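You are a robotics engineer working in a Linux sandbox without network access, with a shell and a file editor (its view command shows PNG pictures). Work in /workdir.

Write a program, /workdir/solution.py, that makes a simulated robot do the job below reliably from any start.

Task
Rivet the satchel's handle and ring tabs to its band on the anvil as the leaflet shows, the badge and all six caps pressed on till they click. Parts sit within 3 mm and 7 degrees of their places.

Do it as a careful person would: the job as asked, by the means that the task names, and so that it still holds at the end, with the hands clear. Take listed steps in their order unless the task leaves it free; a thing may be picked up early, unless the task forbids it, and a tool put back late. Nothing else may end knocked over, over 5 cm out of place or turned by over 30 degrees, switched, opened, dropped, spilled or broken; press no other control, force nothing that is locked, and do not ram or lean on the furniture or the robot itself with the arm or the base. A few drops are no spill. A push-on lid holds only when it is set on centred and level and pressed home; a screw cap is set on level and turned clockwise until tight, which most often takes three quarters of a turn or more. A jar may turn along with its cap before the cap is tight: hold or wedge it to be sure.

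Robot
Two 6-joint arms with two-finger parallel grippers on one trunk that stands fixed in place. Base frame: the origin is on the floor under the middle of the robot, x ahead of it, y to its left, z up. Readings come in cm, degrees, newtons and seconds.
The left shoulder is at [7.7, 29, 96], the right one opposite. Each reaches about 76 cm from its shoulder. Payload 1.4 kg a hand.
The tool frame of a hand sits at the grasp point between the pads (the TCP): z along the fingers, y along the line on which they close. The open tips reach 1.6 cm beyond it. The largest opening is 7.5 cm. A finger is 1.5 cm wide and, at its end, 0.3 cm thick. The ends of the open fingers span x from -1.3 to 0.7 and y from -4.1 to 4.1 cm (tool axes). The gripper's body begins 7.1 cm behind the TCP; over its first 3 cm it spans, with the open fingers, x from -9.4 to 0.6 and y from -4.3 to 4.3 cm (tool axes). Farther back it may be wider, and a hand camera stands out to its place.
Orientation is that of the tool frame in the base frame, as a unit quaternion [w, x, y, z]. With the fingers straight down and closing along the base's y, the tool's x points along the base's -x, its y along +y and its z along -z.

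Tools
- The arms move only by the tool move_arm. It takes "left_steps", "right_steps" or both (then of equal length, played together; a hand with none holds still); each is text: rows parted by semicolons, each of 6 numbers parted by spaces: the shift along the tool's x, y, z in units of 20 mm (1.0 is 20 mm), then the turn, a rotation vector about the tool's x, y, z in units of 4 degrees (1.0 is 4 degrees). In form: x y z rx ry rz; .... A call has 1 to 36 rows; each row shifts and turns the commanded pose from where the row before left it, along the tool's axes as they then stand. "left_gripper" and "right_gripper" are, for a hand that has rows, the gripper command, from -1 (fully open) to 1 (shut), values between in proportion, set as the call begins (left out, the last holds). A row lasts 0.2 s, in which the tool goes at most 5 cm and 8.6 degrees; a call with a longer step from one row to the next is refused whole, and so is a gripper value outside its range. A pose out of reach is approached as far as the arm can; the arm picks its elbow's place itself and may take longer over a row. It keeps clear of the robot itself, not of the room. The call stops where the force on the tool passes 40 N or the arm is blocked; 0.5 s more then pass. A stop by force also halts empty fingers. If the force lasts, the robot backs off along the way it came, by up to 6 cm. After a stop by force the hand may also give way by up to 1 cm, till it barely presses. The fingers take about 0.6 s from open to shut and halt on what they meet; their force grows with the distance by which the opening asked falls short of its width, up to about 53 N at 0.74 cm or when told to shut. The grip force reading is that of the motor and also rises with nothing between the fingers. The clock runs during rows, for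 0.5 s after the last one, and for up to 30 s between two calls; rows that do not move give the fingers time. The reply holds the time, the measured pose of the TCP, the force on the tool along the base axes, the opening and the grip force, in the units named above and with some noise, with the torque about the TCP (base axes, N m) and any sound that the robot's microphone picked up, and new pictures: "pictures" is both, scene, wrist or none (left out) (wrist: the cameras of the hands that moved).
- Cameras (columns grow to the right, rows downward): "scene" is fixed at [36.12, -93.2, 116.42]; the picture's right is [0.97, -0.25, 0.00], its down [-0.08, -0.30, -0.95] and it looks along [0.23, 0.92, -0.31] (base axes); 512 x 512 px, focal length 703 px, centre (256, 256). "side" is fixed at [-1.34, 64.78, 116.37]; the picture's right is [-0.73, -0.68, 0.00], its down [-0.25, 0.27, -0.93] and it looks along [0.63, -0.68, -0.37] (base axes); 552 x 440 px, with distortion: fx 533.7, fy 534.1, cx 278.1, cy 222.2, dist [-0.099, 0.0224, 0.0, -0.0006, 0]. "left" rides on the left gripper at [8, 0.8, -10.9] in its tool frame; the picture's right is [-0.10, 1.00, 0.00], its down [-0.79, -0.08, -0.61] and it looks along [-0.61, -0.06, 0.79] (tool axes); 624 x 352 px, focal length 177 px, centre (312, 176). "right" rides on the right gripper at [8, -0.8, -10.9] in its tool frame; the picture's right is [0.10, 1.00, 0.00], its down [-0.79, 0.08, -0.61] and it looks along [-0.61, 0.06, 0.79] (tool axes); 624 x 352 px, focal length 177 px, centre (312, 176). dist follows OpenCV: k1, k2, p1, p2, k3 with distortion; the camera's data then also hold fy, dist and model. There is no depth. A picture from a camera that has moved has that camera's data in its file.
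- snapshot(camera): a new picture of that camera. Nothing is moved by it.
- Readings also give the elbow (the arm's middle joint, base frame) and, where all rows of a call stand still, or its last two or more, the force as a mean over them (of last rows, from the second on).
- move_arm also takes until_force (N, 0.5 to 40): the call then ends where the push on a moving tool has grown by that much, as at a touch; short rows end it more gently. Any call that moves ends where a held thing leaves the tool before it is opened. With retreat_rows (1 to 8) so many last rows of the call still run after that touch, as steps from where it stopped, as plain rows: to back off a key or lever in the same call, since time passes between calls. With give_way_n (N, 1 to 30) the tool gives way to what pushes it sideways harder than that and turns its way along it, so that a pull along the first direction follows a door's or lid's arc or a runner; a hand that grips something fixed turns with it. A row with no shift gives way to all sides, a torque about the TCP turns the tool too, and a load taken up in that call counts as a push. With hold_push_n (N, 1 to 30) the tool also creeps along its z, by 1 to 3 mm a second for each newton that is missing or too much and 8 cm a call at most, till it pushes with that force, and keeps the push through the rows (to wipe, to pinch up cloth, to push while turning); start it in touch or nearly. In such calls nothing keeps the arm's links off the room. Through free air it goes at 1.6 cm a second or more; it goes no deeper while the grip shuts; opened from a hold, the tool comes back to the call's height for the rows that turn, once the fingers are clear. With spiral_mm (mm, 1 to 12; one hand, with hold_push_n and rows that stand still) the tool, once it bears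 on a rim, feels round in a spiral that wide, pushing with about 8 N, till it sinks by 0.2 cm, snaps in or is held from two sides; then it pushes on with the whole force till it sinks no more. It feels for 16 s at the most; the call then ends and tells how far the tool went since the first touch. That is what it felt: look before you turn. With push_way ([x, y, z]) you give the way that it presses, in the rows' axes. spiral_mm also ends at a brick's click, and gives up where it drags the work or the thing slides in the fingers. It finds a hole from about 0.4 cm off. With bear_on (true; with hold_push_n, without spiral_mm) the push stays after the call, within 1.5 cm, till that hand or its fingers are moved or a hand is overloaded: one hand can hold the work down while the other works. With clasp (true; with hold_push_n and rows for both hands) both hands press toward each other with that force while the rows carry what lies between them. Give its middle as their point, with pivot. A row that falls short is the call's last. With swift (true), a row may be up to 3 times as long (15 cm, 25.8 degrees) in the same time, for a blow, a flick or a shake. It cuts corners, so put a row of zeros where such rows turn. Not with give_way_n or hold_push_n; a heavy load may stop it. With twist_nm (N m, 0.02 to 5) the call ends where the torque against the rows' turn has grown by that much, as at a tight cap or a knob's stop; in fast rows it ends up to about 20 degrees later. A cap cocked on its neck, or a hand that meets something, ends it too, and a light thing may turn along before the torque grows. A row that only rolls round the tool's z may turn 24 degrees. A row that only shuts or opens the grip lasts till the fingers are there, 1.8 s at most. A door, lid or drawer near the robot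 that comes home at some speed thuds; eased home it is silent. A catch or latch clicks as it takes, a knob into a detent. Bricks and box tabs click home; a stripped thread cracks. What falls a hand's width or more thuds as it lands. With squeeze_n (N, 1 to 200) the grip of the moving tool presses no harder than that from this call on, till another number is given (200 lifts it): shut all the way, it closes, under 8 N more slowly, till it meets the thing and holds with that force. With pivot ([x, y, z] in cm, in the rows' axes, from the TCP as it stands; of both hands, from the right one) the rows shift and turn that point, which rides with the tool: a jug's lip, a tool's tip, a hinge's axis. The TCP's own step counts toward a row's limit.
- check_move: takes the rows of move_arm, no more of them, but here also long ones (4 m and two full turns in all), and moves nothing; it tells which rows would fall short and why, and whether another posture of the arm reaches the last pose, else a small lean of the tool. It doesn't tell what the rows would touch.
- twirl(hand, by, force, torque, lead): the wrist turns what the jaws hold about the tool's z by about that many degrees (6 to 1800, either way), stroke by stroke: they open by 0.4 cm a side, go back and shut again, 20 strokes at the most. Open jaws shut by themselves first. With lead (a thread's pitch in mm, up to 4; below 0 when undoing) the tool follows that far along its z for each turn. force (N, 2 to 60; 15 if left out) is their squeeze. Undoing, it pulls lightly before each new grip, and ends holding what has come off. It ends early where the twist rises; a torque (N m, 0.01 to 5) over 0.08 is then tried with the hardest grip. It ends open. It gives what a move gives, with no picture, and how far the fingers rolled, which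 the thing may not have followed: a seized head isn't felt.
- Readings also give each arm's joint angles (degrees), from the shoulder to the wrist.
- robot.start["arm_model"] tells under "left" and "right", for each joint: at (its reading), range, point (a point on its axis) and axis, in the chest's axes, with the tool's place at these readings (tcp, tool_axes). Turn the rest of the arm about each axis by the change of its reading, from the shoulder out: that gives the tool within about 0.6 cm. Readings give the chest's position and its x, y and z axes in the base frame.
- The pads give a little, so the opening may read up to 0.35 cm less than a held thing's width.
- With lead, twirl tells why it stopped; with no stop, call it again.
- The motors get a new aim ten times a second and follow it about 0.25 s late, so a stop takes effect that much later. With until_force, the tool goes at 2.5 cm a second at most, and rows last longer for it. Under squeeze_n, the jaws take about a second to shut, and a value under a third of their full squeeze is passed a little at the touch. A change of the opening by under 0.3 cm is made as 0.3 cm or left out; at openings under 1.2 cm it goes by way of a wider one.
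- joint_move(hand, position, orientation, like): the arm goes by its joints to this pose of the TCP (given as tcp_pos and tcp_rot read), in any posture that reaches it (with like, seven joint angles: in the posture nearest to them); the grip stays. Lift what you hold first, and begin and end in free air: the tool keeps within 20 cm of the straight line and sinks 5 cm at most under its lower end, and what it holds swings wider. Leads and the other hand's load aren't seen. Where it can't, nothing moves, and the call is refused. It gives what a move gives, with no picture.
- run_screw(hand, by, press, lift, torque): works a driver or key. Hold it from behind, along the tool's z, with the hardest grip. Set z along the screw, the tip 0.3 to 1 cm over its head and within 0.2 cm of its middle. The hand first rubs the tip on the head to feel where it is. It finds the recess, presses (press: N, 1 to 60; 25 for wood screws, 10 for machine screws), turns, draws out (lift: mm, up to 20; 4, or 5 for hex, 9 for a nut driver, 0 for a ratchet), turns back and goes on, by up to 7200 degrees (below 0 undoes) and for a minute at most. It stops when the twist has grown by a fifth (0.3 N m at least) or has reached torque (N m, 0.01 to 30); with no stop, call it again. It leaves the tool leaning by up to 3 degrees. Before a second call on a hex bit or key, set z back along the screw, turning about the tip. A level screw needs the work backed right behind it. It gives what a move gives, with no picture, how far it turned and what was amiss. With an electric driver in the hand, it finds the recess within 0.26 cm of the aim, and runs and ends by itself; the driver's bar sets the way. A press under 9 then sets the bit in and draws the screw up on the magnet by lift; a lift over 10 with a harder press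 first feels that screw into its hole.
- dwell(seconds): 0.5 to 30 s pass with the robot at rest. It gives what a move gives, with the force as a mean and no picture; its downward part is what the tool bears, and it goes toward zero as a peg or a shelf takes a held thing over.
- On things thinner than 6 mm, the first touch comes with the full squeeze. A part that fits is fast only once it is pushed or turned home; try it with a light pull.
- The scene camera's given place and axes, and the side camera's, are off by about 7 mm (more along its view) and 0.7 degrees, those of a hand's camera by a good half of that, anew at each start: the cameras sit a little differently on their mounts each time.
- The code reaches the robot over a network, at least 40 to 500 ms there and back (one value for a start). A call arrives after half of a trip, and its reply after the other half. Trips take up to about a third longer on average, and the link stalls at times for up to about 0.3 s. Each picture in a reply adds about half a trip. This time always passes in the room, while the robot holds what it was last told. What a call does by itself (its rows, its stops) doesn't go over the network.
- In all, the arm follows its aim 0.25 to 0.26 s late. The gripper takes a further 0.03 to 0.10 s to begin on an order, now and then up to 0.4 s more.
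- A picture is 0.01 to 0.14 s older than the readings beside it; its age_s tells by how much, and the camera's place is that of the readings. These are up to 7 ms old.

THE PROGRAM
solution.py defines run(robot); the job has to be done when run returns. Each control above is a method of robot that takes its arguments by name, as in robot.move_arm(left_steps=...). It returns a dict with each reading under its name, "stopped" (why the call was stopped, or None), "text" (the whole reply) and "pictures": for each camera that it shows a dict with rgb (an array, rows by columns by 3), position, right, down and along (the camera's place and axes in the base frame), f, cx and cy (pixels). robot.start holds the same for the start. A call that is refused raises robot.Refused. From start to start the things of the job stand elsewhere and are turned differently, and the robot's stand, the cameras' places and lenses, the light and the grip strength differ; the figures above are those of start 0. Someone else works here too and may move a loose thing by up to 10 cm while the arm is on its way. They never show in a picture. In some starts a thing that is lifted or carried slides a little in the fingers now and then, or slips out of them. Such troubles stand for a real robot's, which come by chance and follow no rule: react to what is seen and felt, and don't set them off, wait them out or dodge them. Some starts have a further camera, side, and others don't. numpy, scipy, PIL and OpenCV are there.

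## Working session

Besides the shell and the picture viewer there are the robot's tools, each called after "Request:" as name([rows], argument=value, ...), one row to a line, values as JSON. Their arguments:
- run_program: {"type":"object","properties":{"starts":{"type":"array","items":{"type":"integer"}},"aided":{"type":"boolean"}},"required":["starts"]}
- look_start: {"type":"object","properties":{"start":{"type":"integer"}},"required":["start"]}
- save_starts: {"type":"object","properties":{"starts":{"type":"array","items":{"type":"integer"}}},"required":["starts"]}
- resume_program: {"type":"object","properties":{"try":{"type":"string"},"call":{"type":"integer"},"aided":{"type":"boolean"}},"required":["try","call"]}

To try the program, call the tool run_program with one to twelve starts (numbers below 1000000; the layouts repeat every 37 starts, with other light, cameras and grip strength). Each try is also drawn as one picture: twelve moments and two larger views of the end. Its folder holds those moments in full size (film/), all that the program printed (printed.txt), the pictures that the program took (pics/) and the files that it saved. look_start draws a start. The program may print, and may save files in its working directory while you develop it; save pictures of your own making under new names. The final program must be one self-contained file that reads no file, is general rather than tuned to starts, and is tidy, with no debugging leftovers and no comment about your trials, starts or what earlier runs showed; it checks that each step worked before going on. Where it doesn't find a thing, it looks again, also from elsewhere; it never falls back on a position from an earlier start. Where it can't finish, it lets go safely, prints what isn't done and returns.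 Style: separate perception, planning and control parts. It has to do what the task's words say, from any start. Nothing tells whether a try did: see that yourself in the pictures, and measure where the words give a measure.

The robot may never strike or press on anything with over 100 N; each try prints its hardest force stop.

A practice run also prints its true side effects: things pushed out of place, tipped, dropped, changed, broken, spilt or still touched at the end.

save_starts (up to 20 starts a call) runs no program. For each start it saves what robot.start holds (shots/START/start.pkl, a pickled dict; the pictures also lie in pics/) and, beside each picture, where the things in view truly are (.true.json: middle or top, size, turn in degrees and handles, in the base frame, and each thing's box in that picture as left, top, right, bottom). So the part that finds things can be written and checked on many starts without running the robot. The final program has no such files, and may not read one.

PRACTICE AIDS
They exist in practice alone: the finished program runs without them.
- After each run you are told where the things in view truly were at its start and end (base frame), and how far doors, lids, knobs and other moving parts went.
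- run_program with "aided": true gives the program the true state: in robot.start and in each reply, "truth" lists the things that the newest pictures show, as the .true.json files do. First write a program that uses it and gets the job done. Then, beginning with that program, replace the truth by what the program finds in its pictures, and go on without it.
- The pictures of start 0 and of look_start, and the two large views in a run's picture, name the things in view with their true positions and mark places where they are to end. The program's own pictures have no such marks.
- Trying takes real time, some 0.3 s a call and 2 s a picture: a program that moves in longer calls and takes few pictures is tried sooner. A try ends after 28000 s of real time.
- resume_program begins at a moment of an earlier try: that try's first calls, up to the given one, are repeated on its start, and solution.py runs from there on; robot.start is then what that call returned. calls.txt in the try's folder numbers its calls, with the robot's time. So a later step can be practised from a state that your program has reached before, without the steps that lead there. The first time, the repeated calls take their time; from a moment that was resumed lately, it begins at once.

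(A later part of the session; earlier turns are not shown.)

```bash
cd /workdir && cat src/10_geometry.py src/20_camera.py src/21_shapes.py src/22_parts.py
```

```text
"""Rivets a satchel's handle and ring tabs to its band on the anvil.

The file has four parts: geometry, perception, planning and control; the job at the end ties
them together. Lengths are in cm, angles in degrees, and poses are 4 x 4 matrices.
"""
import collections
import contextlib
import functools
import heapq
import itertools

import cv2
import numpy as np
from scipy.linalg import block_diag
from scipy.spatial import ConvexHull
from scipy.spatial.transform import Rotation


class Trouble(Exception):
    """A step did not work, but may when it is tried again."""


# =============================================================================================
# Geometry
# =============================================================================================

X, Y, Z = np.eye(3)


def norm(v):
    return np.linalg.norm(v, axis=-1)


def dot(a, b):
    return np.sum(a * b, -1)


def unit(v):
    return v / np.maximum(norm(v), 1e-12)[..., None]


def wrap(angle, period=360.0):
    return (angle + period / 2) % period - period / 2


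def heading(v):
    return np.degrees(np.arctan2(v[1], v[0]))


def angle_between(a, b):
    return np.degrees(np.arctan2(norm(np.cross(a, b)), np.dot(a, b)))


def pose(place=(0, 0, 0), turn=(0, 0, 0)):
    """The pose with this origin and this rotation vector."""
    matrix = np.eye(4)
    matrix[:3, :3] = cv2.Rodrigues(np.radians(np.asarray(turn, float)))[0]
    matrix[:3, 3] = place
    return matrix


def frame(place, x, y, z):
    matrix = np.eye(4)
    matrix[:3] = np.column_stack([x, y, z, place])
    return matrix


def inverse(matrix):
    result = np.eye(4)
    result[:3, :3] = matrix[:3, :3].T
    result[:3, 3] = -matrix[:3, 3] @ matrix[:3, :3]
    return result


def apply(matrix, points):
    return np.asarray(points) @ matrix[:3, :3].T + matrix[:3, 3]


def turn_of(matrix):
    return Rotation.from_matrix(matrix[..., :3, :3]).as_rotvec(degrees=True)


def tilt_of(matrix):
    return angle_between(matrix[:3, 2], Z)


def shifted(matrix, shift):
    return pose(shift) @ matrix


def nudged(matrix, twist):
    """The pose shifted by twist[:3] and turned about its own origin by twist[3:], in outer axes."""
    result = pose(turn=twist[3:]) @ matrix
    result[:3, 3] = matrix[:3, 3] + twist[:3]
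    return result


def twist_between(start, end):
    """The twist that nudges start to end."""
    return np.r_[end[:3, 3] - start[:3, 3], turn_of(end @ inverse(start))]


def levelled(matrix, like):
    """The pose with the height and the tilt of another."""
    return nudged(like, twist_between(like, matrix) * [1, 1, 0, 0, 0, 1])


def pointing(place, yaw, tilt=0.0, lean=0.0):
    """A tool pose with the fingers down, tilted towards the heading yaw and leaning sideways."""
    return pose(place, yaw * Z) @ pose(turn=-lean * X) @ pose(turn=(180 - tilt) * Y)


class Kinematics:
    """The joints of one arm, as its readings describe them."""

    LIMITS = np.array([[-148, 173], [-88, 118], [14, 175], [-88, 88], [2, 178], [-118, 118]])
    SHOULDER, UPPER_ARM, FOREARM, WRIST, FLANGE = 2.0, 26.4, (24.5, 6.0), 7.4, (4.4, 16.63)
    LEDGE = (9.5, -10.3)  # the x and z of its edge, from the arm's base

    def __init__(self, hand, chest):
        self.sign = 1 if hand == "right" else -1
        self.base = np.asarray(chest) + [6.0, -30.0 * self.sign, 0]

    def chain(self, joints):
        """The tool's pose, and each joint's axis and a point on it."""
        links = [((0, 0, 0), self.sign * Z, 0), (self.SHOULDER * X, Y, 0),
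                 (self.UPPER_ARM * Z, Y, 90), ((self.FOREARM[0], 0, self.FOREARM[1]), Y, 90),
                 (-self.WRIST * Z, -self.sign * X, 90), ((0, 0, 0), -self.sign * Z, 0)]
        link, axes, points = pose(self.base), [], []
        for (offset, axis, zero), angle in zip(links, joints):
            link = link @ pose(offset, axis * (angle - zero))
            axes.append(link[:3, :3] @ axis)
            points.append(link[:3, 3])
        tool = link @ pose((-self.FLANGE[0], 0, -self.FLANGE[1]), 180 * Y)
        return tool, np.array(axes), np.array(points)

    def tool(self, joints):
        return self.chain(joints)[0]

    def joints(self, tool):
        """The joint angles for one or many tool poses; with the arm stretched out if too far."""
        x, _, z, place = np.moveaxis(tool[..., :3, :], -1, 0)
        wrist = place - self.FLANGE[0] * x - self.FLANGE[1] * z - self.base
        swing = np.arctan2(wrist[..., 1], wrist[..., 0])
        out = np.stack([np.cos(swing), np.sin(swing), 0 * swing], -1)
        pitch = np.arctan2(dot(z, out), z[..., 2]) % (2 * np.pi)
        lean = np.arcsin(np.clip(z[..., 1] * out[..., 0] - z[..., 0] * out[..., 1], -1, 1))
        back = np.cos(pitch)[..., None] * out - np.sin(pitch)[..., None] * Z
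        roll = np.arctan2(dot(np.cross(back, x), z), dot(back, x))
        u = dot(wrist, out) - self.SHOULDER - self.WRIST * np.sin(pitch)
        v = wrist[..., 2] - self.WRIST * np.cos(pitch)
        a, b = self.UPPER_ARM, np.hypot(*self.FOREARM)
        bend = np.arccos(np.clip((u * u + v * v - a * a - b * b) / (2 * a * b), -1, 1))
        lift = np.arctan2(u, v) - np.arctan2(b * np.sin(bend), a + b * np.cos(bend))
        elbow = bend + np.arctan2(self.FOREARM[1], self.FOREARM[0])
        return np.degrees(np.stack([self.sign * swing, lift, elbow, pitch - lift - elbow,
                                    np.pi / 2 - self.sign * lean, self.sign * roll], -1))

    def margins(self, joints):
        """How far each joint is from its limits."""
        return np.minimum(joints - self.LIMITS[:, 0], self.LIMITS[:, 1] - joints)

    def trunk_gap(self, tool):
        """How far the camera, the gripper and the fingers are from the ledge at the trunk's front."""
        balls = np.array([(8.8, -0.8 * self.sign, -12.2, 1), (-4.2, 0, -8.3, 1), (-1, 0, -1.4, 1)])
        beyond = balls @ tool[..., [0, 2], :].swapaxes(-1, -2) - self.base[[0, 2]] - self.LEDGE
        return np.min(norm(np.maximum(beyond, 0)) + np.minimum(beyond.max(-1), 0) - [2, 8.3, 3.6], -1)

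    def loads(self, joints):
        """The torque of the arm's own weight on each joint, in N m."""
        tool, axes, points = self.chain(joints)
        masses = np.array([0, 1.2, 1.0, 0.45, 0.4, 0.7])
        centres = np.array([points[0], points[1:3].mean(0), points[2:4].mean(0), points[3],
                            points[4], points[4] + 7 * tool[:3, 2]])
        beyond = np.triu(np.ones((6, 6))) * masses
        levers = beyond @ centres - beyond.sum(1)[:, None] * points
        return 0.0981 * (axes[:, 1] * levers[:, 0] - axes[:, 0] * levers[:, 1])


# =============================================================================================
# Perception
# =============================================================================================

TABLE = 74.0
FINGER_END = 1.6


class Eye:
    """The camera of one hand, and what is known of how its true pose differs from the read one.

    The differences are joint offsets, the joints' sag under the arm's weight, the camera's seat
    on its mount, and a shift of the whole arm.
    """

    SPREAD = np.r_[0.4, 0.8, 0.7, 2, 1.5, 2.5, 0.04, 0.07, 0.3, 0.5, [0.08] * 3, [0.2] * 3, 1, 0.4, 0.4]
    SAG = np.array([0.06, 0.08, 0.3, 0.7])  # degrees per N m

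    def __init__(self, hand, start):
        self.hand = hand
        self.kinematics = Kinematics(hand, start["chest position"])
        self.grip = inverse(read_camera(start["pictures"][hand])) @ read_tool(start, hand)  # in the camera's axes
        self.errors = np.zeros(len(self.SPREAD))
        self.lash = np.zeros(6)  # how far the joints trail their motors at present
        self.bench, self.white = pose((45, 0, TABLE)), None  # where to take the table's colour, and the last one

    def bend(self, joints):
        """How far the true joint angles are from the read ones."""
        sag = (self.SAG + self.errors[6:10]) * self.kinematics.loads(joints)[1:5]
        return self.errors[:6] + np.r_[0, sag, 0]

    def seat(self):
        return inverse(self.grip) @ pose(self.errors[10:13], self.errors[13:16])

    def camera(self, joints, slack=0):
        """The true camera pose, and how it is nudged by each joint and by each of the errors."""
        tool, axes, points = self.kinematics.chain(joints + self.bend(joints) + slack)
        camera = tool @ self.seat()
        by_joint = np.c_[np.radians(np.cross(axes, camera[:3, 3] - points)), axes].T
        by_sag = by_joint[:, 1:5] * self.kinematics.loads(joints)[1:5]
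        by_errors = np.c_[by_joint, by_sag, np.kron(np.eye(2), camera[:3, :3]), np.eye(6, 3)]
        return shifted(camera, self.errors[16:]), by_joint, by_errors

    def fingers(self, joints):
        """The true pose of the fingers at these joint readings."""
        tool = self.kinematics.tool(joints + self.bend(joints))
        return shifted(tool @ self.seat() @ self.grip, self.errors[16:])

    def joints_for(self, fingers):
        """The joint readings at which the fingers truly have this pose."""
        tool = shifted(fingers, -self.errors[16:]) @ inverse(self.seat() @ self.grip)
        true = self.kinematics.joints(tool)
        return true - self.bend(true - self.errors[:6])


def read_tool(reply, hand):
    turn = Rotation.from_quat(np.roll(reply[hand + "_tcp_rot"], -1))
    return pose(reply[hand + "_tcp_pos"], turn.as_rotvec(degrees=True))


def read_camera(picture):
    axes = np.column_stack([picture["right"], picture["down"], picture["along"]])
    return pose(picture["position"], turn_of(axes))


def hull(points):
    return cv2.convexHull(np.asarray(points, np.float32), returnPoints=False)[:, 0]


def fill(mask, outline, value=1):
    corners = np.round(np.clip(outline, -2000, 2000) * 16).astype(np.int32)
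    cv2.fillConvexPoly(mask, corners[hull(outline)], value, shift=4)


def finger_solids(opening):
    """The two fingers in the tool frame, each as a stack of convex pieces."""
    # height above the tip, x of the slanted edge, y of the inner and of the outer face
    sections = [(0, -0.52, 0.0, 0.27), (2.64, -2.77, 0.07, 0.75), (5, -5.03, 0.27, 1.74),
                (6.4, -9.4, 0.3, 2.1), (8.7, -9.4, 0.3, 2.5)]
    return [np.array([(x, side * (opening / 2 + y), FINGER_END - height)
                      for height, edge, *faces in pair for x in (edge, 0.7) for y in faces])
            for pair in zip(sections, sections[1:]) for side in (-1, 1)]


class View:
    """One picture of a hand camera, white-balanced on the table."""

    SLACK = np.array([0.07, 0.04, 0.06, 0.06, 0.07, 0.07])  # how far the joints may be from the model

    def __init__(self, eye, reply):
        picture = reply["pictures"][eye.hand]
        self.eye = eye
        self.focal = picture["f"]
        self.centre = np.array([picture["cx"], picture["cy"]]) - 0.5
        self.opening = reply[eye.hand + "_grip_width"]
        self.joints = eye.kinematics.joints(read_tool(reply, eye.hand)) + eye.lash
        self.slack = np.zeros(6)
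        self.update()
        self.raw = picture["rgb"]
        self.balance()

    def balance(self):
        self.clear = self.beside_gripper()
        self.white = self.table_colour()

    def update(self):
        self.camera, self.by_slack, self.by_errors = self.eye.camera(self.joints, self.slack)

    @property
    def fingers(self):
        return self.camera @ self.eye.grip

    def pixels(self, seen):
        """The pixels of points given in the camera's axes."""
        return seen[..., :2] / np.maximum(seen[..., 2:], 0.5) * self.focal + self.centre

    def project(self, points):
        return self.pixels(apply(inverse(self.camera), points))

    def rays(self, pixels):
        flat = (np.asarray(pixels) - self.centre) / self.focal
        return np.concatenate([flat, np.ones_like(flat[..., :1])], -1) @ self.camera[:3, :3].T

    def on_level(self, pixels, level):
        """The points at this height that the pixels show."""
        rays = self.rays(pixels)
        depth = (level - self.camera[2, 3]) / np.minimum(rays[..., 2:], -1e-3)
        return self.camera[:3, 3] + rays * depth

    def scale(self, points):
        """Pixels per cm at these points."""
        return self.focal / np.maximum((points - self.camera[:3, 3]) @ self.camera[:3, 2], 0.5)

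    def beside_gripper(self, margin=2):
        mask = np.zeros(self.raw.shape[:2], np.uint8)
        body = np.array(list(itertools.product((-9.4, 0.7), (-4.6, 4.6), (-6.8, -10.0))))
        for solid in finger_solids(self.opening) + [body]:
            fill(mask, self.pixels(apply(self.eye.grip, solid)))
        return 1 - cv2.dilate(mask, np.ones((2 * margin + 1,) * 2, np.uint8))

    def table_colour(self):
        """The commonest greyish colour where the table should be."""
        rows, columns = np.nonzero(self.clear[::4, ::4])
        spots = apply(inverse(self.eye.bench), self.on_level(np.c_[columns, rows] * 4.0, TABLE))
        colours = self.raw[rows * 4, columns * 4].astype(np.float32) + 1
        tint = np.log(colours[:, 2] / colours[:, 0])
        keep = np.all(abs(spots - 5 * Y) < (21, 35, np.inf), 1) & (abs(tint - 0.12) < 0.2) & (colours[:, 1] > 55)
        if keep.sum() < 50:
            return np.full(3, 130, np.float32) if self.eye.white is None else self.eye.white
        self.eye.white = np.median(colours[keep], 0)
        return self.eye.white

    def plain(self):
        """The picture without thin light lines, such as stitches."""
        return cv2.morphologyEx(self.raw, cv2.MORPH_OPEN, cv2.getStructuringElement(cv2.MORPH_ELLIPSE, (5, 5)))

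    def values(self, name, pixels, stitched=False):
        return channel(sample(self.plain if stitched else self.raw, pixels) / self.white, name)

    def shows(self, points):
        return sample(self.clear, self.project(points), cv2.INTER_NEAREST) > 0


def channel(colours, name):
    """White-balanced colours as "rgb", "grey", "red", "gold" or "brass"; the table is 1 or 0.
    Gold tells the metal from leather best, and brass puts its outline most truly."""
    red, green, blue = np.moveaxis(colours, -1, 0)
    if name == "grey":
        return (red + green + blue) / 3
    if name == "red":
        return (red - green) / (red + green + 0.15)
    if name == "gold":
        return 2 * ((green - blue) / (green + blue + 0.15) - 1.2 * channel(colours, "red"))
    if name == "brass":
        return (1.5 * green - 0.5 * red - blue) / (channel(colours, "grey") + 0.25)
    return colours


def sample(image, pixels, method=cv2.INTER_LINEAR):
    """The image's values at pixels of any array shape; zero outside it."""
    flat = np.asarray(pixels, np.float32).reshape(-1, 2)
    padded = np.resize(flat, (len(flat) // 512 + 1, 512, 2)) if len(flat) else np.zeros((1, 1, 2), np.float32)
    values = cv2.remap(image, padded, None, method).reshape(-1, *image.shape[2:])
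    return values[:len(flat)].reshape(np.shape(pixels)[:-1] + image.shape[2:])


class Body:
    """A rigid thing: its shape, its pose, and how far that may be from a first guess."""
< truncated lines 369-520 >
...ixel, TABLE)):
                marks.append(Body(None, pose(view.on_level(pixel, TABLE + 0.45)), (5, 5, 0.3, 0, 0, 0)))
                gaps.append(0)
            sightings.append(sight(view, marks[np.argmin(gaps)], pixel))
        adjust(sightings, marks, done, eyes, 1.0, 2)
    adjust(sightings, marks, done, eyes, 0.7, 4)
    return marks, sightings


# A look names a channel, whether it is high (1), low (-1) or just different (0) inside an
# outline, and whether stitches run beside that.
Look = collections.namedtuple("Look", "channel sign stitched", defaults=[False])
LIGHT, DARK, GOLD, RED, ANY = Look("grey", 1), Look("grey", -1), Look("brass", 1), Look("red", 1), Look("rgb", 0)
BROWN, TAN = Look("grey", -1, True), Look("red", 1, True)


class Piece:
    """A convex piece of a shape; one with no look only hides things."""

    def __init__(self, corners, look=None, solid=True):
        self.corners, self.look = np.array(corners, float), look
        self.planes = np.unique(ConvexHull(self.corners).equations.round(6), axis=0) if solid else None

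    def crossed(self, origin, points, margin):
        """How far along each sight line (1 is at the point) it enters the piece; inf if never."""
        gap = -(self.planes[:, :3] @ origin + self.planes[:, 3] - margin)
        rate = (points - origin) @ self.planes[:, :3].T
        share = gap / np.where(abs(rate) < 1e-9, 1e-9, rate)
        enter = np.where(rate <= -1e-9, share, 0).max(1)
        return np.where(enter < np.where(rate > -1e-9, share, np.inf).min(1), enter, np.inf)


def prism(outline, *levels):
    return np.vstack([np.c_[outline, np.full(len(outline), level)] for level in levels])


def circle(radius, x=0.0, y=0.0, count=16):
    angles = np.arange(count) * 2 * np.pi / count
    return np.c_[np.cos(angles), np.sin(angles)] * radius + [x, y]


def rectangle(half_length, half_width, corner=0.0):
    signs = np.array([(1, 1), (-1, 1), (-1, -1), (1, -1)])
    centres = signs * [half_length - corner, half_width - corner]
    return np.vstack([circle(corner, *centre, count=16 if corner else 1) for centre in centres])


def turned(*profile):
    """The corners of a round piece, from (radius, height) pairs."""
    return np.vstack([prism(circle(radius), level) for radius, level in profile])


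def outer_frame(view, body):
    return view.fingers @ body.pose if body.holder is view.eye else body.pose


def hidden(view, points, blockers, margin=0.0):
    """Which of the points lie behind one of the bodies."""
    result, origin = np.zeros(len(points), bool), view.camera[:3, 3]
    for blocker in blockers:
        if blocker.holder in (None, view.eye):
            result |= blocker.shape.hides(outer_frame(view, blocker), origin, points, margin)
    return result


def outline_samples(view, body, blockers=(), spacing=2.0):
    """Yields each look with the visible points of its outlines, their pixels and outward normals."""
    placed = outer_frame(view, body)
    to_camera = inverse(view.camera) @ placed
    origin = inverse(to_camera)[:3, 3]
    margin = 1.0 / view.scale(placed[:3, 3])
    blockers = [blocker for blocker in blockers if blocker is not body]
    for piece in body.shape.pieces:
        corners = np.maximum(piece.corners, (-np.inf, -np.inf, body.sunk))
        seen = apply(to_camera, corners)
        if piece.look is None or seen[:, 2].min() < 1.5:
            continue
        order = hull(view.pixels(seen))
        corners, seen = corners[order], seen[order]
        sides = np.roll(view.pixels(seen), -1, 0) - view.pixels(seen)
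        lengths = np.maximum(norm(sides), 1e-6)
        count = int(np.clip(lengths.sum() / spacing, 10, 700))
        run = (np.arange(count) + 0.5) / count * lengths.sum()
        side = np.searchsorted(np.cumsum(lengths), run)
        after = (side + 1) % len(corners)
        share = 1 - (np.cumsum(lengths)[side] - run) / lengths[side]
        share = share * seen[side, 2] / (share * seen[side, 2] + (1 - share) * seen[after, 2])
        points = corners[side] + share[:, None] * (corners[after] - corners[side])
        normals = unit(sides[side])[:, ::-1] * [1, -1]
        pixels = view.pixels(apply(to_camera, points))
        keep = np.all([sample(view.clear, pixels + step * normals, cv2.INTER_NEAREST) for step in (-2, 2)], 0)
        if piece.look == GOLD and norm(placed[:3, 3] - view.fingers[:3, 3]) < 6:
            hand = Body(gripper(round(view.opening, 1), False), view.fingers)
            beside = (pixels + step * normals for step in (-0.5, 1.8))
            depths = apply(to_camera, points)[:, 2:] + 0.3
            keep = ~np.any([hidden(view, view.camera[:3, 3] + view.rays(spots) * depths, [hand], 0.03)
                            for spots in beside], 0)
        for other in body.shape.solids:
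            if other is not piece and keep.any():
                if other.look == piece.look and piece.planes is not None:
                    keep &= np.isinf(other.crossed(origin, points, 0.5 * margin))
                else:
                    keep &= other.crossed(origin, points, -0.02) > 0.995
        if keep.any():
            nearer = points + 0.4 * unit(origin - points)
            keep &= ~hidden(view, apply(placed, nearer), blockers, min(margin, 0.12))
        if keep.any():
            yield piece.look, points[keep], pixels[keep], normals[keep]


def contrast(look, inside, outside):
    """How strongly pairs of samples of a channel show an outline with this look."""
    return np.maximum(look.sign * (inside - outside), 0) if look.sign else norm(inside - outside) / np.sqrt(3)


def trace(view, body, reach=2.0, blockers=(), noise=0.6):
    """Finds the body's outlines within about reach pixels of where its pose puts them."""
    steps = np.arange(-np.ceil(reach + 2.5), np.ceil(reach + 2.5) + 0.1, 0.5)
    found = [(np.zeros((0, 3)), np.zeros((0, 2)), np.zeros((0, 2)), np.zeros(0))]
    for look, points, pixels, normals in outline_samples(view, body, blockers):
        spots = pixels[:, None] + steps[:, None] * normals[:, None]
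        sideways = normals[:, None, ::-1] * [0.7, -0.7]
        profile = sum(view.values(look.channel, spots + k * sideways, look.stitched) for k in (-1, 0, 1)) / 3
        change = contrast(look, profile[:, :-3], profile[:, 3:])
        offsets = (steps[:-3] + steps[3:]) / 2
        peak = np.argmax(change * np.exp(-0.5 * (offsets / reach) ** 2) * (abs(offsets) <= reach + 0.5), 1)
        near = abs(offsets - offsets[peak, None]) <= 1.6
        strength = np.max(change * near, 1) + 1e-6
        weight = np.maximum(change - 0.5 * strength[:, None], 0) * near + 1e-9
        shift = weight @ offsets / weight.sum(1)
        found.append((points, normals, pixels + shift[:, None] * normals,
                      np.where(strength > 0.04, noise * np.hypot(1, 0.08 / strength), np.inf)))
    return Sighting(view, body, *map(np.concatenate, zip(*found)))


def match_of(sightings, fewest=8):
    """The share of the outlines that was found where the body's pose puts them; less if too few points show."""
    return sum(sighting.hits().sum() for sighting in sightings) / max(sum(len(s.points) for s in sightings), fewest)


def belies(view, body, blockers, enough):
    """Whether a view should show enough points of the body's outlines, and most are not there."""
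    sighting = trace(view, body, 1.5, blockers)
    print('  belies', len(sighting.points), '%.2f' % match_of([sighting]))  #D
    return len(sighting.points) > enough and match_of([sighting]) < 0.4


def least_match(sightings, body):
    """As match_of, but of the outlines that fix the body along its x or its y, whichever do worse."""
    weights = np.vstack([(sighting.linearise()[2][:, :3] @ body.pose[:3, :2]) ** 2 for sighting in sightings])
    hits = np.concatenate([sighting.hits() for sighting in sightings])
    return np.min(hits @ weights / np.maximum(weights.sum(0), 1e-9))


def edge_points(corners, spacing=0.3):
    """Points along the edges of a convex piece."""
    solid = ConvexHull(corners)
    points = [corners[solid.vertices]]
    for face, (triangle, neighbours) in enumerate(zip(solid.simplices, solid.neighbors)):
        for opposite, other in enumerate(neighbours):
            if face < other and solid.equations[face, :3] @ solid.equations[other, :3] < 0.999:
                start, end = corners[np.delete(triangle, opposite)]
                points.append(np.linspace(start, end, int(norm(end - start) / spacing) + 2)[1:-1])
    points = np.vstack(points)
    return points[np.unique((points / (0.7 * spacing)).round(), axis=0, return_index=True)[1]]


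class Shape:
    """The convex pieces of a kind of thing, in its own frame."""

    def __init__(self, name, pieces):
        self.name, self.pieces = name, pieces
        self.solids = [piece for piece in pieces if piece.planes is not None]
        self.corners = np.vstack([piece.corners for piece in pieces])
        self.outermost = self.corners[ConvexHull(self.corners).vertices]
        self.middle = (self.corners.min(0) + self.corners.max(0)) / 2
        self.radius = norm(self.corners - self.middle).max()
        self.edges = np.vstack([edge_points(piece.corners) for piece in self.solids])

    def hides(self, placed, origin, points, margin):
        """Which of the points lie behind the shape at this pose, as seen from the origin."""
        start, ends = apply(inverse(placed), origin), apply(inverse(placed), points)
        if norm(np.cross(unit(ends - start), self.middle - start)).min() > self.radius + margin:
            return np.zeros(len(points), bool)
        return np.any([piece.crossed(start, ends, margin) < 1 for piece in self.solids], 0)

    def distance(self, points):
        """Roughly how far the nearest of the points is from the shape; below zero inside it."""
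        points = points[np.all((points > self.corners.min(0) - 1.5) & (points < self.corners.max(0) + 1.5), 1)]
        return min((points @ piece.planes[:, :3].T + piece.planes[:, 3]).max(1).min(initial=1.5)
                   for piece in self.solids)


def resting(shape, turn):
    """The pose at which a shape that is turned like this has its middle over the origin and touches its level."""
    corners = apply(turn, shape.outermost)
    return shifted(turn, -np.r_[apply(turn, shape.middle)[:2], corners[:, 2].min()])


def holes(places, radius, level, look):
    return [Piece(prism(circle(radius, x), level), look, solid=False) for x in places]


def tube(path, radii, look):
    """A bent tube along a path in the x-z plane."""
    normals = unit(np.gradient(path, axis=0, edge_order=2)) @ [[0, 0, 1], [-1, 0, 0]]
    rings = [(x, 0, z) + circle(radius, count=12) @ [Y, normal]
             for (x, z), normal, radius in zip(path, normals, radii)]
    return [Piece(np.vstack(pair), look) for pair in zip(rings, rings[1:])]


# The things of the job, each with its origin in the middle of its underside.
POST_PLACES = np.array([-12.1, -9.6, -7.5, 7.5, 9.6, 12.1])  # along the anvil
ANVIL_PLATE, ANVIL_TOP, BLOCK_TOP, RACK_TOP, STAND_TOP = 0.8, 2.6, 1.2, 2.0, 1.4
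DIMPLE_DEPTH, POST_HEAD, POST_LENGTH, PIN_LENGTH = 0.2, 0.15, 1.55, 0.3
STRIP_THICKNESS, BAND_THICKNESS, FOOT_THICKNESS = 0.15, 0.3, 0.35
RING = 1.58  # from a tab's hole, which is its origin, to its ring

ANVIL = Shape("anvil", [
    Piece(prism(rectangle(14.87, 3.19, 0.1), 0, 0.6), DARK),
    Piece(prism(rectangle(14.09, 1.12), 0.6, 2.5)),
    Piece(prism(rectangle(14.09, 1.12, 0.15), 2.5), LIGHT, solid=False),
    *(Piece(prism(circle(0.36, x, y), 0.9), LIGHT, solid=False) for x in (-13.6, 13.6) for y in (-2.2, 2.2))])
BLOCK = Shape("rivet block", [Piece(prism(rectangle(6, 8, 0.2), 0, BLOCK_TOP), RED)])
RACK = Shape("rack", [
    Piece(prism(rectangle(8.9, 6.5), 0, 0.55), RED),
    *(Piece(prism(rectangle(0.45, 6.2) + (x, 0), 0.55, RACK_TOP), ANY) for x in (-5.55, 5.55))])
STAND = Shape("badge stand", [
    Piece(prism(rectangle(2.41, 1.81), 0, 0.37), RED), Piece(prism(rectangle(0.6, 0.5), 0.37, STAND_TOP))])
STRIP = Shape("strip", [
    Piece(prism(rectangle(13.4, 1.39, 0.6), 0, STRIP_THICKNESS), ANY),
    *holes(POST_PLACES, 0.285, STRIP_THICKNESS, ANY)])
BAND = Shape("band", [
    Piece(prism(rectangle(14.2, 2.03, 1.05), 0, BAND_THICKNESS), TAN),
    *holes(POST_PLACES, 0.28, BAND_THICKNESS, DARK), *holes((-1.1, 1.1), 0.2, BAND_THICKNESS, DARK)])
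BADGE = Shape("badge", [
    Piece(np.vstack([prism(circle(1, count=24) * (1.98, 0.89), 0, 0.38), prism(circle(1, count=24) * (1.7, 0.7), 0.55)])),
    Piece(prism(circle(1, count=4) * (1.33, 0.525), 0.56), DARK, solid=False),
    *(Piece(prism(circle(0.12, x, count=6), -PIN_LENGTH, 0)) for x in (-1.1, 1.1))])
# The badge's brass mirrors the band, so that its outline is of use only where nothing better shows.
OUTLINED_BADGE = Shape("badge", [Piece(BADGE.pieces[0].corners, GOLD), *BADGE.pieces[1:]])
POST = Shape("post", [
    Piece(turned((0.53, 0), (0.53, POST_HEAD)), GOLD),
    Piece(turned((0.18, 0.05), (0.18, 1.36), (0.11, POST_LENGTH)), GOLD)])
CAP = Shape("cap", [Piece(turned((0.57, 0), (0.57, 0.65), (0.48, 0.8), (0.3, 0.89), (0.05, 0.93)), GOLD)])
ROUND, SMALL = (POST, CAP), (POST, CAP, BADGE)


def handle_pieces():
    run = np.linspace(-1, 1, 15)
    swell = np.cos(run * np.pi / 2)
    path = np.c_[6.26 * run + 0.49 * np.sin(run * np.pi), 4.46 * swell]
    feet = [Piece(prism(rectangle(2.49, 1.17, 0.6) + (x, 0), 0, FOOT_THICKNESS), BROWN) for x in (-8.09, 8.09)]
    return [*feet, *holes(POST_PLACES[1:5], 0.28, FOOT_THICKNESS, ANY), *tube(path, 0.475 + 0.385 * swell, BROWN)]


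def tab_pieces():
    bow = np.radians(np.linspace(0, 180, 9))
    path = np.vstack([(1.33, 0.41), np.c_[1.33 * np.cos(bow), 1.53 + 1.3 * np.sin(bow)], (-1.33, 0.41)])
    ring = [Piece(apply(pose(RING * X, 90 * Z), piece.corners), GOLD) for piece in tube(path, [0.17] * 11, GOLD)]
    roll = Piece(apply(pose((RING, 0, 0.43), 90 * X), prism(circle(0.43), -1, 1)), BROWN)
    plate = Piece(prism(rectangle(1.26, 1.0, 0.4) + (0.34, 0), 0, FOOT_THICKNESS), BROWN)
    return [plate, *holes([0], 0.28, FOOT_THICKNESS, ANY), roll, *ring]


TALL = HANDLE, TAB = Shape("handle", handle_pieces()), Shape("ring tab", tab_pieces())


@functools.cache
def gripper(opening, with_camera=True):
    """The gripper in the tool frame."""
    body = list(itertools.product((-9.4, 1.0), (-4.6, 4.6), (-7.1, -16)))
    camera = list(itertools.product((7.6, 10.0), (-2.0, 2.0), (-10.4, -13.6)))
    return Shape("gripper", [Piece(corners) for corners in finger_solids(opening) + [body] + [camera] * with_camera])


def filled(hand):
    """A gripper with the room between its fingers counted as part of it."""
    *fingers, body, camera = hand.pieces
    return Shape(hand.name, [Piece(np.vstack([a.corners, b.corners])) for a, b in zip(fingers[::2], fingers[1::2])]
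                 + [body, camera])


LOOKING = 5.0  # the opening of a hand that only looks
LOOKING_HAND = filled(gripper(LOOKING))
```

```bash
cd /workdir && sed -n 185,349p src/20_camera.py
```

```text
    padded = np.resize(flat, (len(flat) // 512 + 1, 512, 2)) if len(flat) else np.zeros((1, 1, 2), np.float32)
    values = cv2.remap(image, padded, None, method).reshape(-1, *image.shape[2:])
    return values[:len(flat)].reshape(np.shape(pixels)[:-1] + image.shape[2:])


class Body:
    """A rigid thing: its shape, its pose, and how far that may be from a first guess."""

    def __init__(self, shape, guess, spread=(0,) * 6):
        self.shape = shape
        self.pose = guess.copy()
        self.holder = None  # the eye of the hand that holds it; the pose is then in the tool frame
        self.berth = None  # where it last stood as a loose part
        self.sunk = -np.inf  # the level in its own frame under which a recess hides it
        self.certainty = np.inf  # how well a small part matched, until it has been looked at closely
        self.expect(spread)

    def expect(self, spread, about=None):
        """Takes the pose as the guess; the spread is along and round the axes of this frame, if one is given."""
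        about = pose(self.place) if about is None else about
        lever = np.radians(np.cross(about[:3, 3] - self.place, np.eye(3)))
        moves = np.kron(np.eye(2), about[:3, :3].T) @ np.block([[np.eye(3), lever], [np.zeros((3, 3)), np.eye(3)]])
        self.guess, self.weights = self.pose.copy(), moves.T @ np.diag(np.maximum(spread, 1e-4) ** -2.0) @ moves

    @property
    def place(self):
        return self.pose[:3, 3]

    @property
    def middle(self):
        return apply(self.pose, self.shape.middle)

    @property
    def top(self):
        return apply(self.pose, self.shape.outermost)[:, 2].max()


class Sighting:
    """Where points of a body were found in a view, each measured along one picture direction;
    the noise of those that were not found is infinite."""

    def __init__(self, view, body, points, directions, pixels, noise):
        self.view, self.body, self.points, self.directions = view, body, points, directions
        self.offsets = np.sum(directions * pixels, 1)
        self.noise = np.broadcast_to(noise, len(points))

    def linearise(self):
        """The misfit in pixels and its slopes by nudges of the camera and of the body."""
        view, body = self.view, self.body
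        outer = view.fingers if body.holder is view.eye else np.eye(4)
        world = apply(outer @ body.pose, self.points)
        seen = apply(inverse(view.camera), world)
        misfit = np.sum(self.directions * view.pixels(seen), 1) - self.offsets
        depth = np.maximum(seen[:, 2:], 0.5)
        along = -np.sum(self.directions * seen[:, :2], 1, keepdims=True) / depth
        slope = (np.c_[self.directions, along] * view.focal / depth) @ view.camera[:3, :3].T
        by_camera = -np.c_[slope, np.radians(np.cross(world - view.camera[:3, 3], slope))]
        slope = slope @ outer[:3, :3]
        by_body = np.c_[slope, np.radians(np.cross(self.points @ body.pose[:3, :3].T, slope))]
        return misfit, by_camera * (body.holder is not view.eye), by_body

    def hits(self):
        """Which of the points were found where the body's pose puts them."""
        return np.isfinite(self.noise) & (abs(self.linearise()[0]) < 1)


def adjust(sightings, bodies=(), views=(), eyes=(), tolerance=1.0, rounds=2):
    """Moves the given bodies, views and eyes to fit the sightings."""
    slots, size = {}, 0
    for item in (*bodies, *views, *eyes):
        width = len(Eye.SPREAD) if item in eyes else 6
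        slots[item], size = np.arange(size, size + width), size + width
    prior = block_diag(*(body.weights for body in bodies), *[np.diag(View.SLACK ** -2.0)] * len(views),
                       *[np.diag(Eye.SPREAD ** -2.0)] * len(eyes))
    for _ in range(rounds):
        normal = prior.copy()
        gradient = prior @ np.concatenate([twist_between(b.guess, b.pose) for b in bodies]
                                          + [v.slack for v in views] + [e.errors for e in eyes])
        for sighting in sightings:
            view = sighting.view
            misfit, by_camera, by_body = sighting.linearise()
            blocks = [(slots[item], slope) for item, slope in (
                (sighting.body, by_body), (view, by_camera @ view.by_slack),
                (view.eye, by_camera @ view.by_errors)) if item in slots]
            if blocks:
                index, slope = np.concatenate([b[0] for b in blocks]), np.hstack([b[1] for b in blocks])
                weight = sighting.noise ** -2.0 / (1 + (misfit / tolerance) ** 2)
                normal[np.ix_(index, index)] += slope.T @ (slope * weight[:, None])
                gradient[index] += slope.T @ (weight * misfit)
        step = -np.linalg.solve(normal, gradient)
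        for body in bodies:
            body.pose = nudged(body.pose, step[slots[body]])
        for eye in eyes:
            eye.errors = eye.errors + step[slots[eye]]
        for view in views:
            view.slack = view.slack + step[slots[view]]
            view.update()


def gold_spots(view):
    """The middles of the gold patches that are about as big as a post or a cap."""
    gold = cv2.GaussianBlur(channel(view.raw / view.white, "gold"), (0, 0), 0.9)
    count, labels, boxes, _ = cv2.connectedComponentsWithStats((gold > 0.14).astype(np.uint8))
    spots = []
    for label in range(1, count):
        left, top, width, height, area = boxes[label]
        if area < 5 or max(width, height) > 60 or min(left, top) < 2:
            continue
        window = np.s_[top - 2:top + height + 2, left - 2:left + width + 2]
        if view.clear[window].shape != (height + 4, width + 4) or not view.clear[window].all():
            continue
        patch = gold[window] * (labels[window] == label)
        weight = np.clip(patch / patch.max() * 2.5 - 0.5, 0, 1)
        rows, columns = np.indices(weight.shape)
        pixel = np.array([np.sum(weight * columns), np.sum(weight * rows)]) / weight.sum()
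        pixel += [left - 2, top - 2]
        place = view.on_level(pixel, TABLE + 0.5)
        area = weight.sum() / view.scale(place) ** 2 / norm(view.rays(pixel))
        if patch.max() > 0.2 and 0.35 < area < 2.0 and 12 < place[0] < 82 and abs(place[1]) < 60:
            spots.append(pixel)
    return np.reshape(spots, (-1, 2))


def match_patterns(seen, known, reach):
    """Pairs points of two plane patterns that differ by a small shift, turn and scale."""
    seen, known = seen[:, 0] + 1j * seen[:, 1], known[:, 0] + 1j * known[:, 1]
    best, pairs = 0, []
    for a, b in zip(*np.nonzero(abs(seen[:, None] - known) < reach)):
        for scale, turn in itertools.product((0.92, 1, 1.08), np.radians(np.linspace(-1.2, 1.2, 7) * reach)):
            gaps = abs(((seen - seen[a]) * scale * np.exp(1j * turn) + known[b])[:, None] - known)
            score = np.exp(-(gaps.min(1) / 1.2) ** 2).sum()
            if score > best:
                best = score
                pairs = [(i, j) for i, j in enumerate(gaps.argmin(1))
                         if gaps[i, j] < 1.5 and gaps[:, j].argmin() == i]
    return pairs if len(pairs) >= 3 else []


def calibrate_on_spots(views):
    """Finds the eyes' errors from how the small gold parts line up between views."""
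    def sight(view, body, pixel):
        return Sighting(view, body, np.zeros((2, 3)), np.eye(2), np.array([pixel] * 2), 0.5)

    marks, sightings, done = [], [], []
    for view in views:
        view.update()
        pixels = gold_spots(view)
        known = sum(other.eye is view.eye for other in done)
        done.append(view)
        eyes = list({other.eye: 0 for other in done})
        pairs = []
        if marks and len(pixels):
            pairs = match_patterns(view.on_level(pixels, TABLE + 0.5), np.array([m.place for m in marks]),
                                   8.0 if known < 2 else 3.0)
        if pairs:
            adjust(sightings + [sight(view, marks[j], pixels[i]) for i, j in pairs], marks, done, eyes, 4.0, 4)
        for pixel in pixels:
            gaps = [norm(view.project(mark.place) - pixel) for mark in marks]
            if not gaps or min(gaps) > 3 + 0.4 * view.scale(view.on_level(pixel, TABLE)):
                marks.append(Body(None, pose(view.on_level(pixel, TABLE + 0.45)), (5, 5, 0.3, 0, 0, 0)))
                gaps.append(0)
            sightings.append(sight(view, marks[np.argmin(gaps)], pixel))
        adjust(sightings, marks, done, eyes, 1.0, 2)
    adjust(sightings, marks, done, eyes, 0.7, 4)
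    return marks, sightings
```

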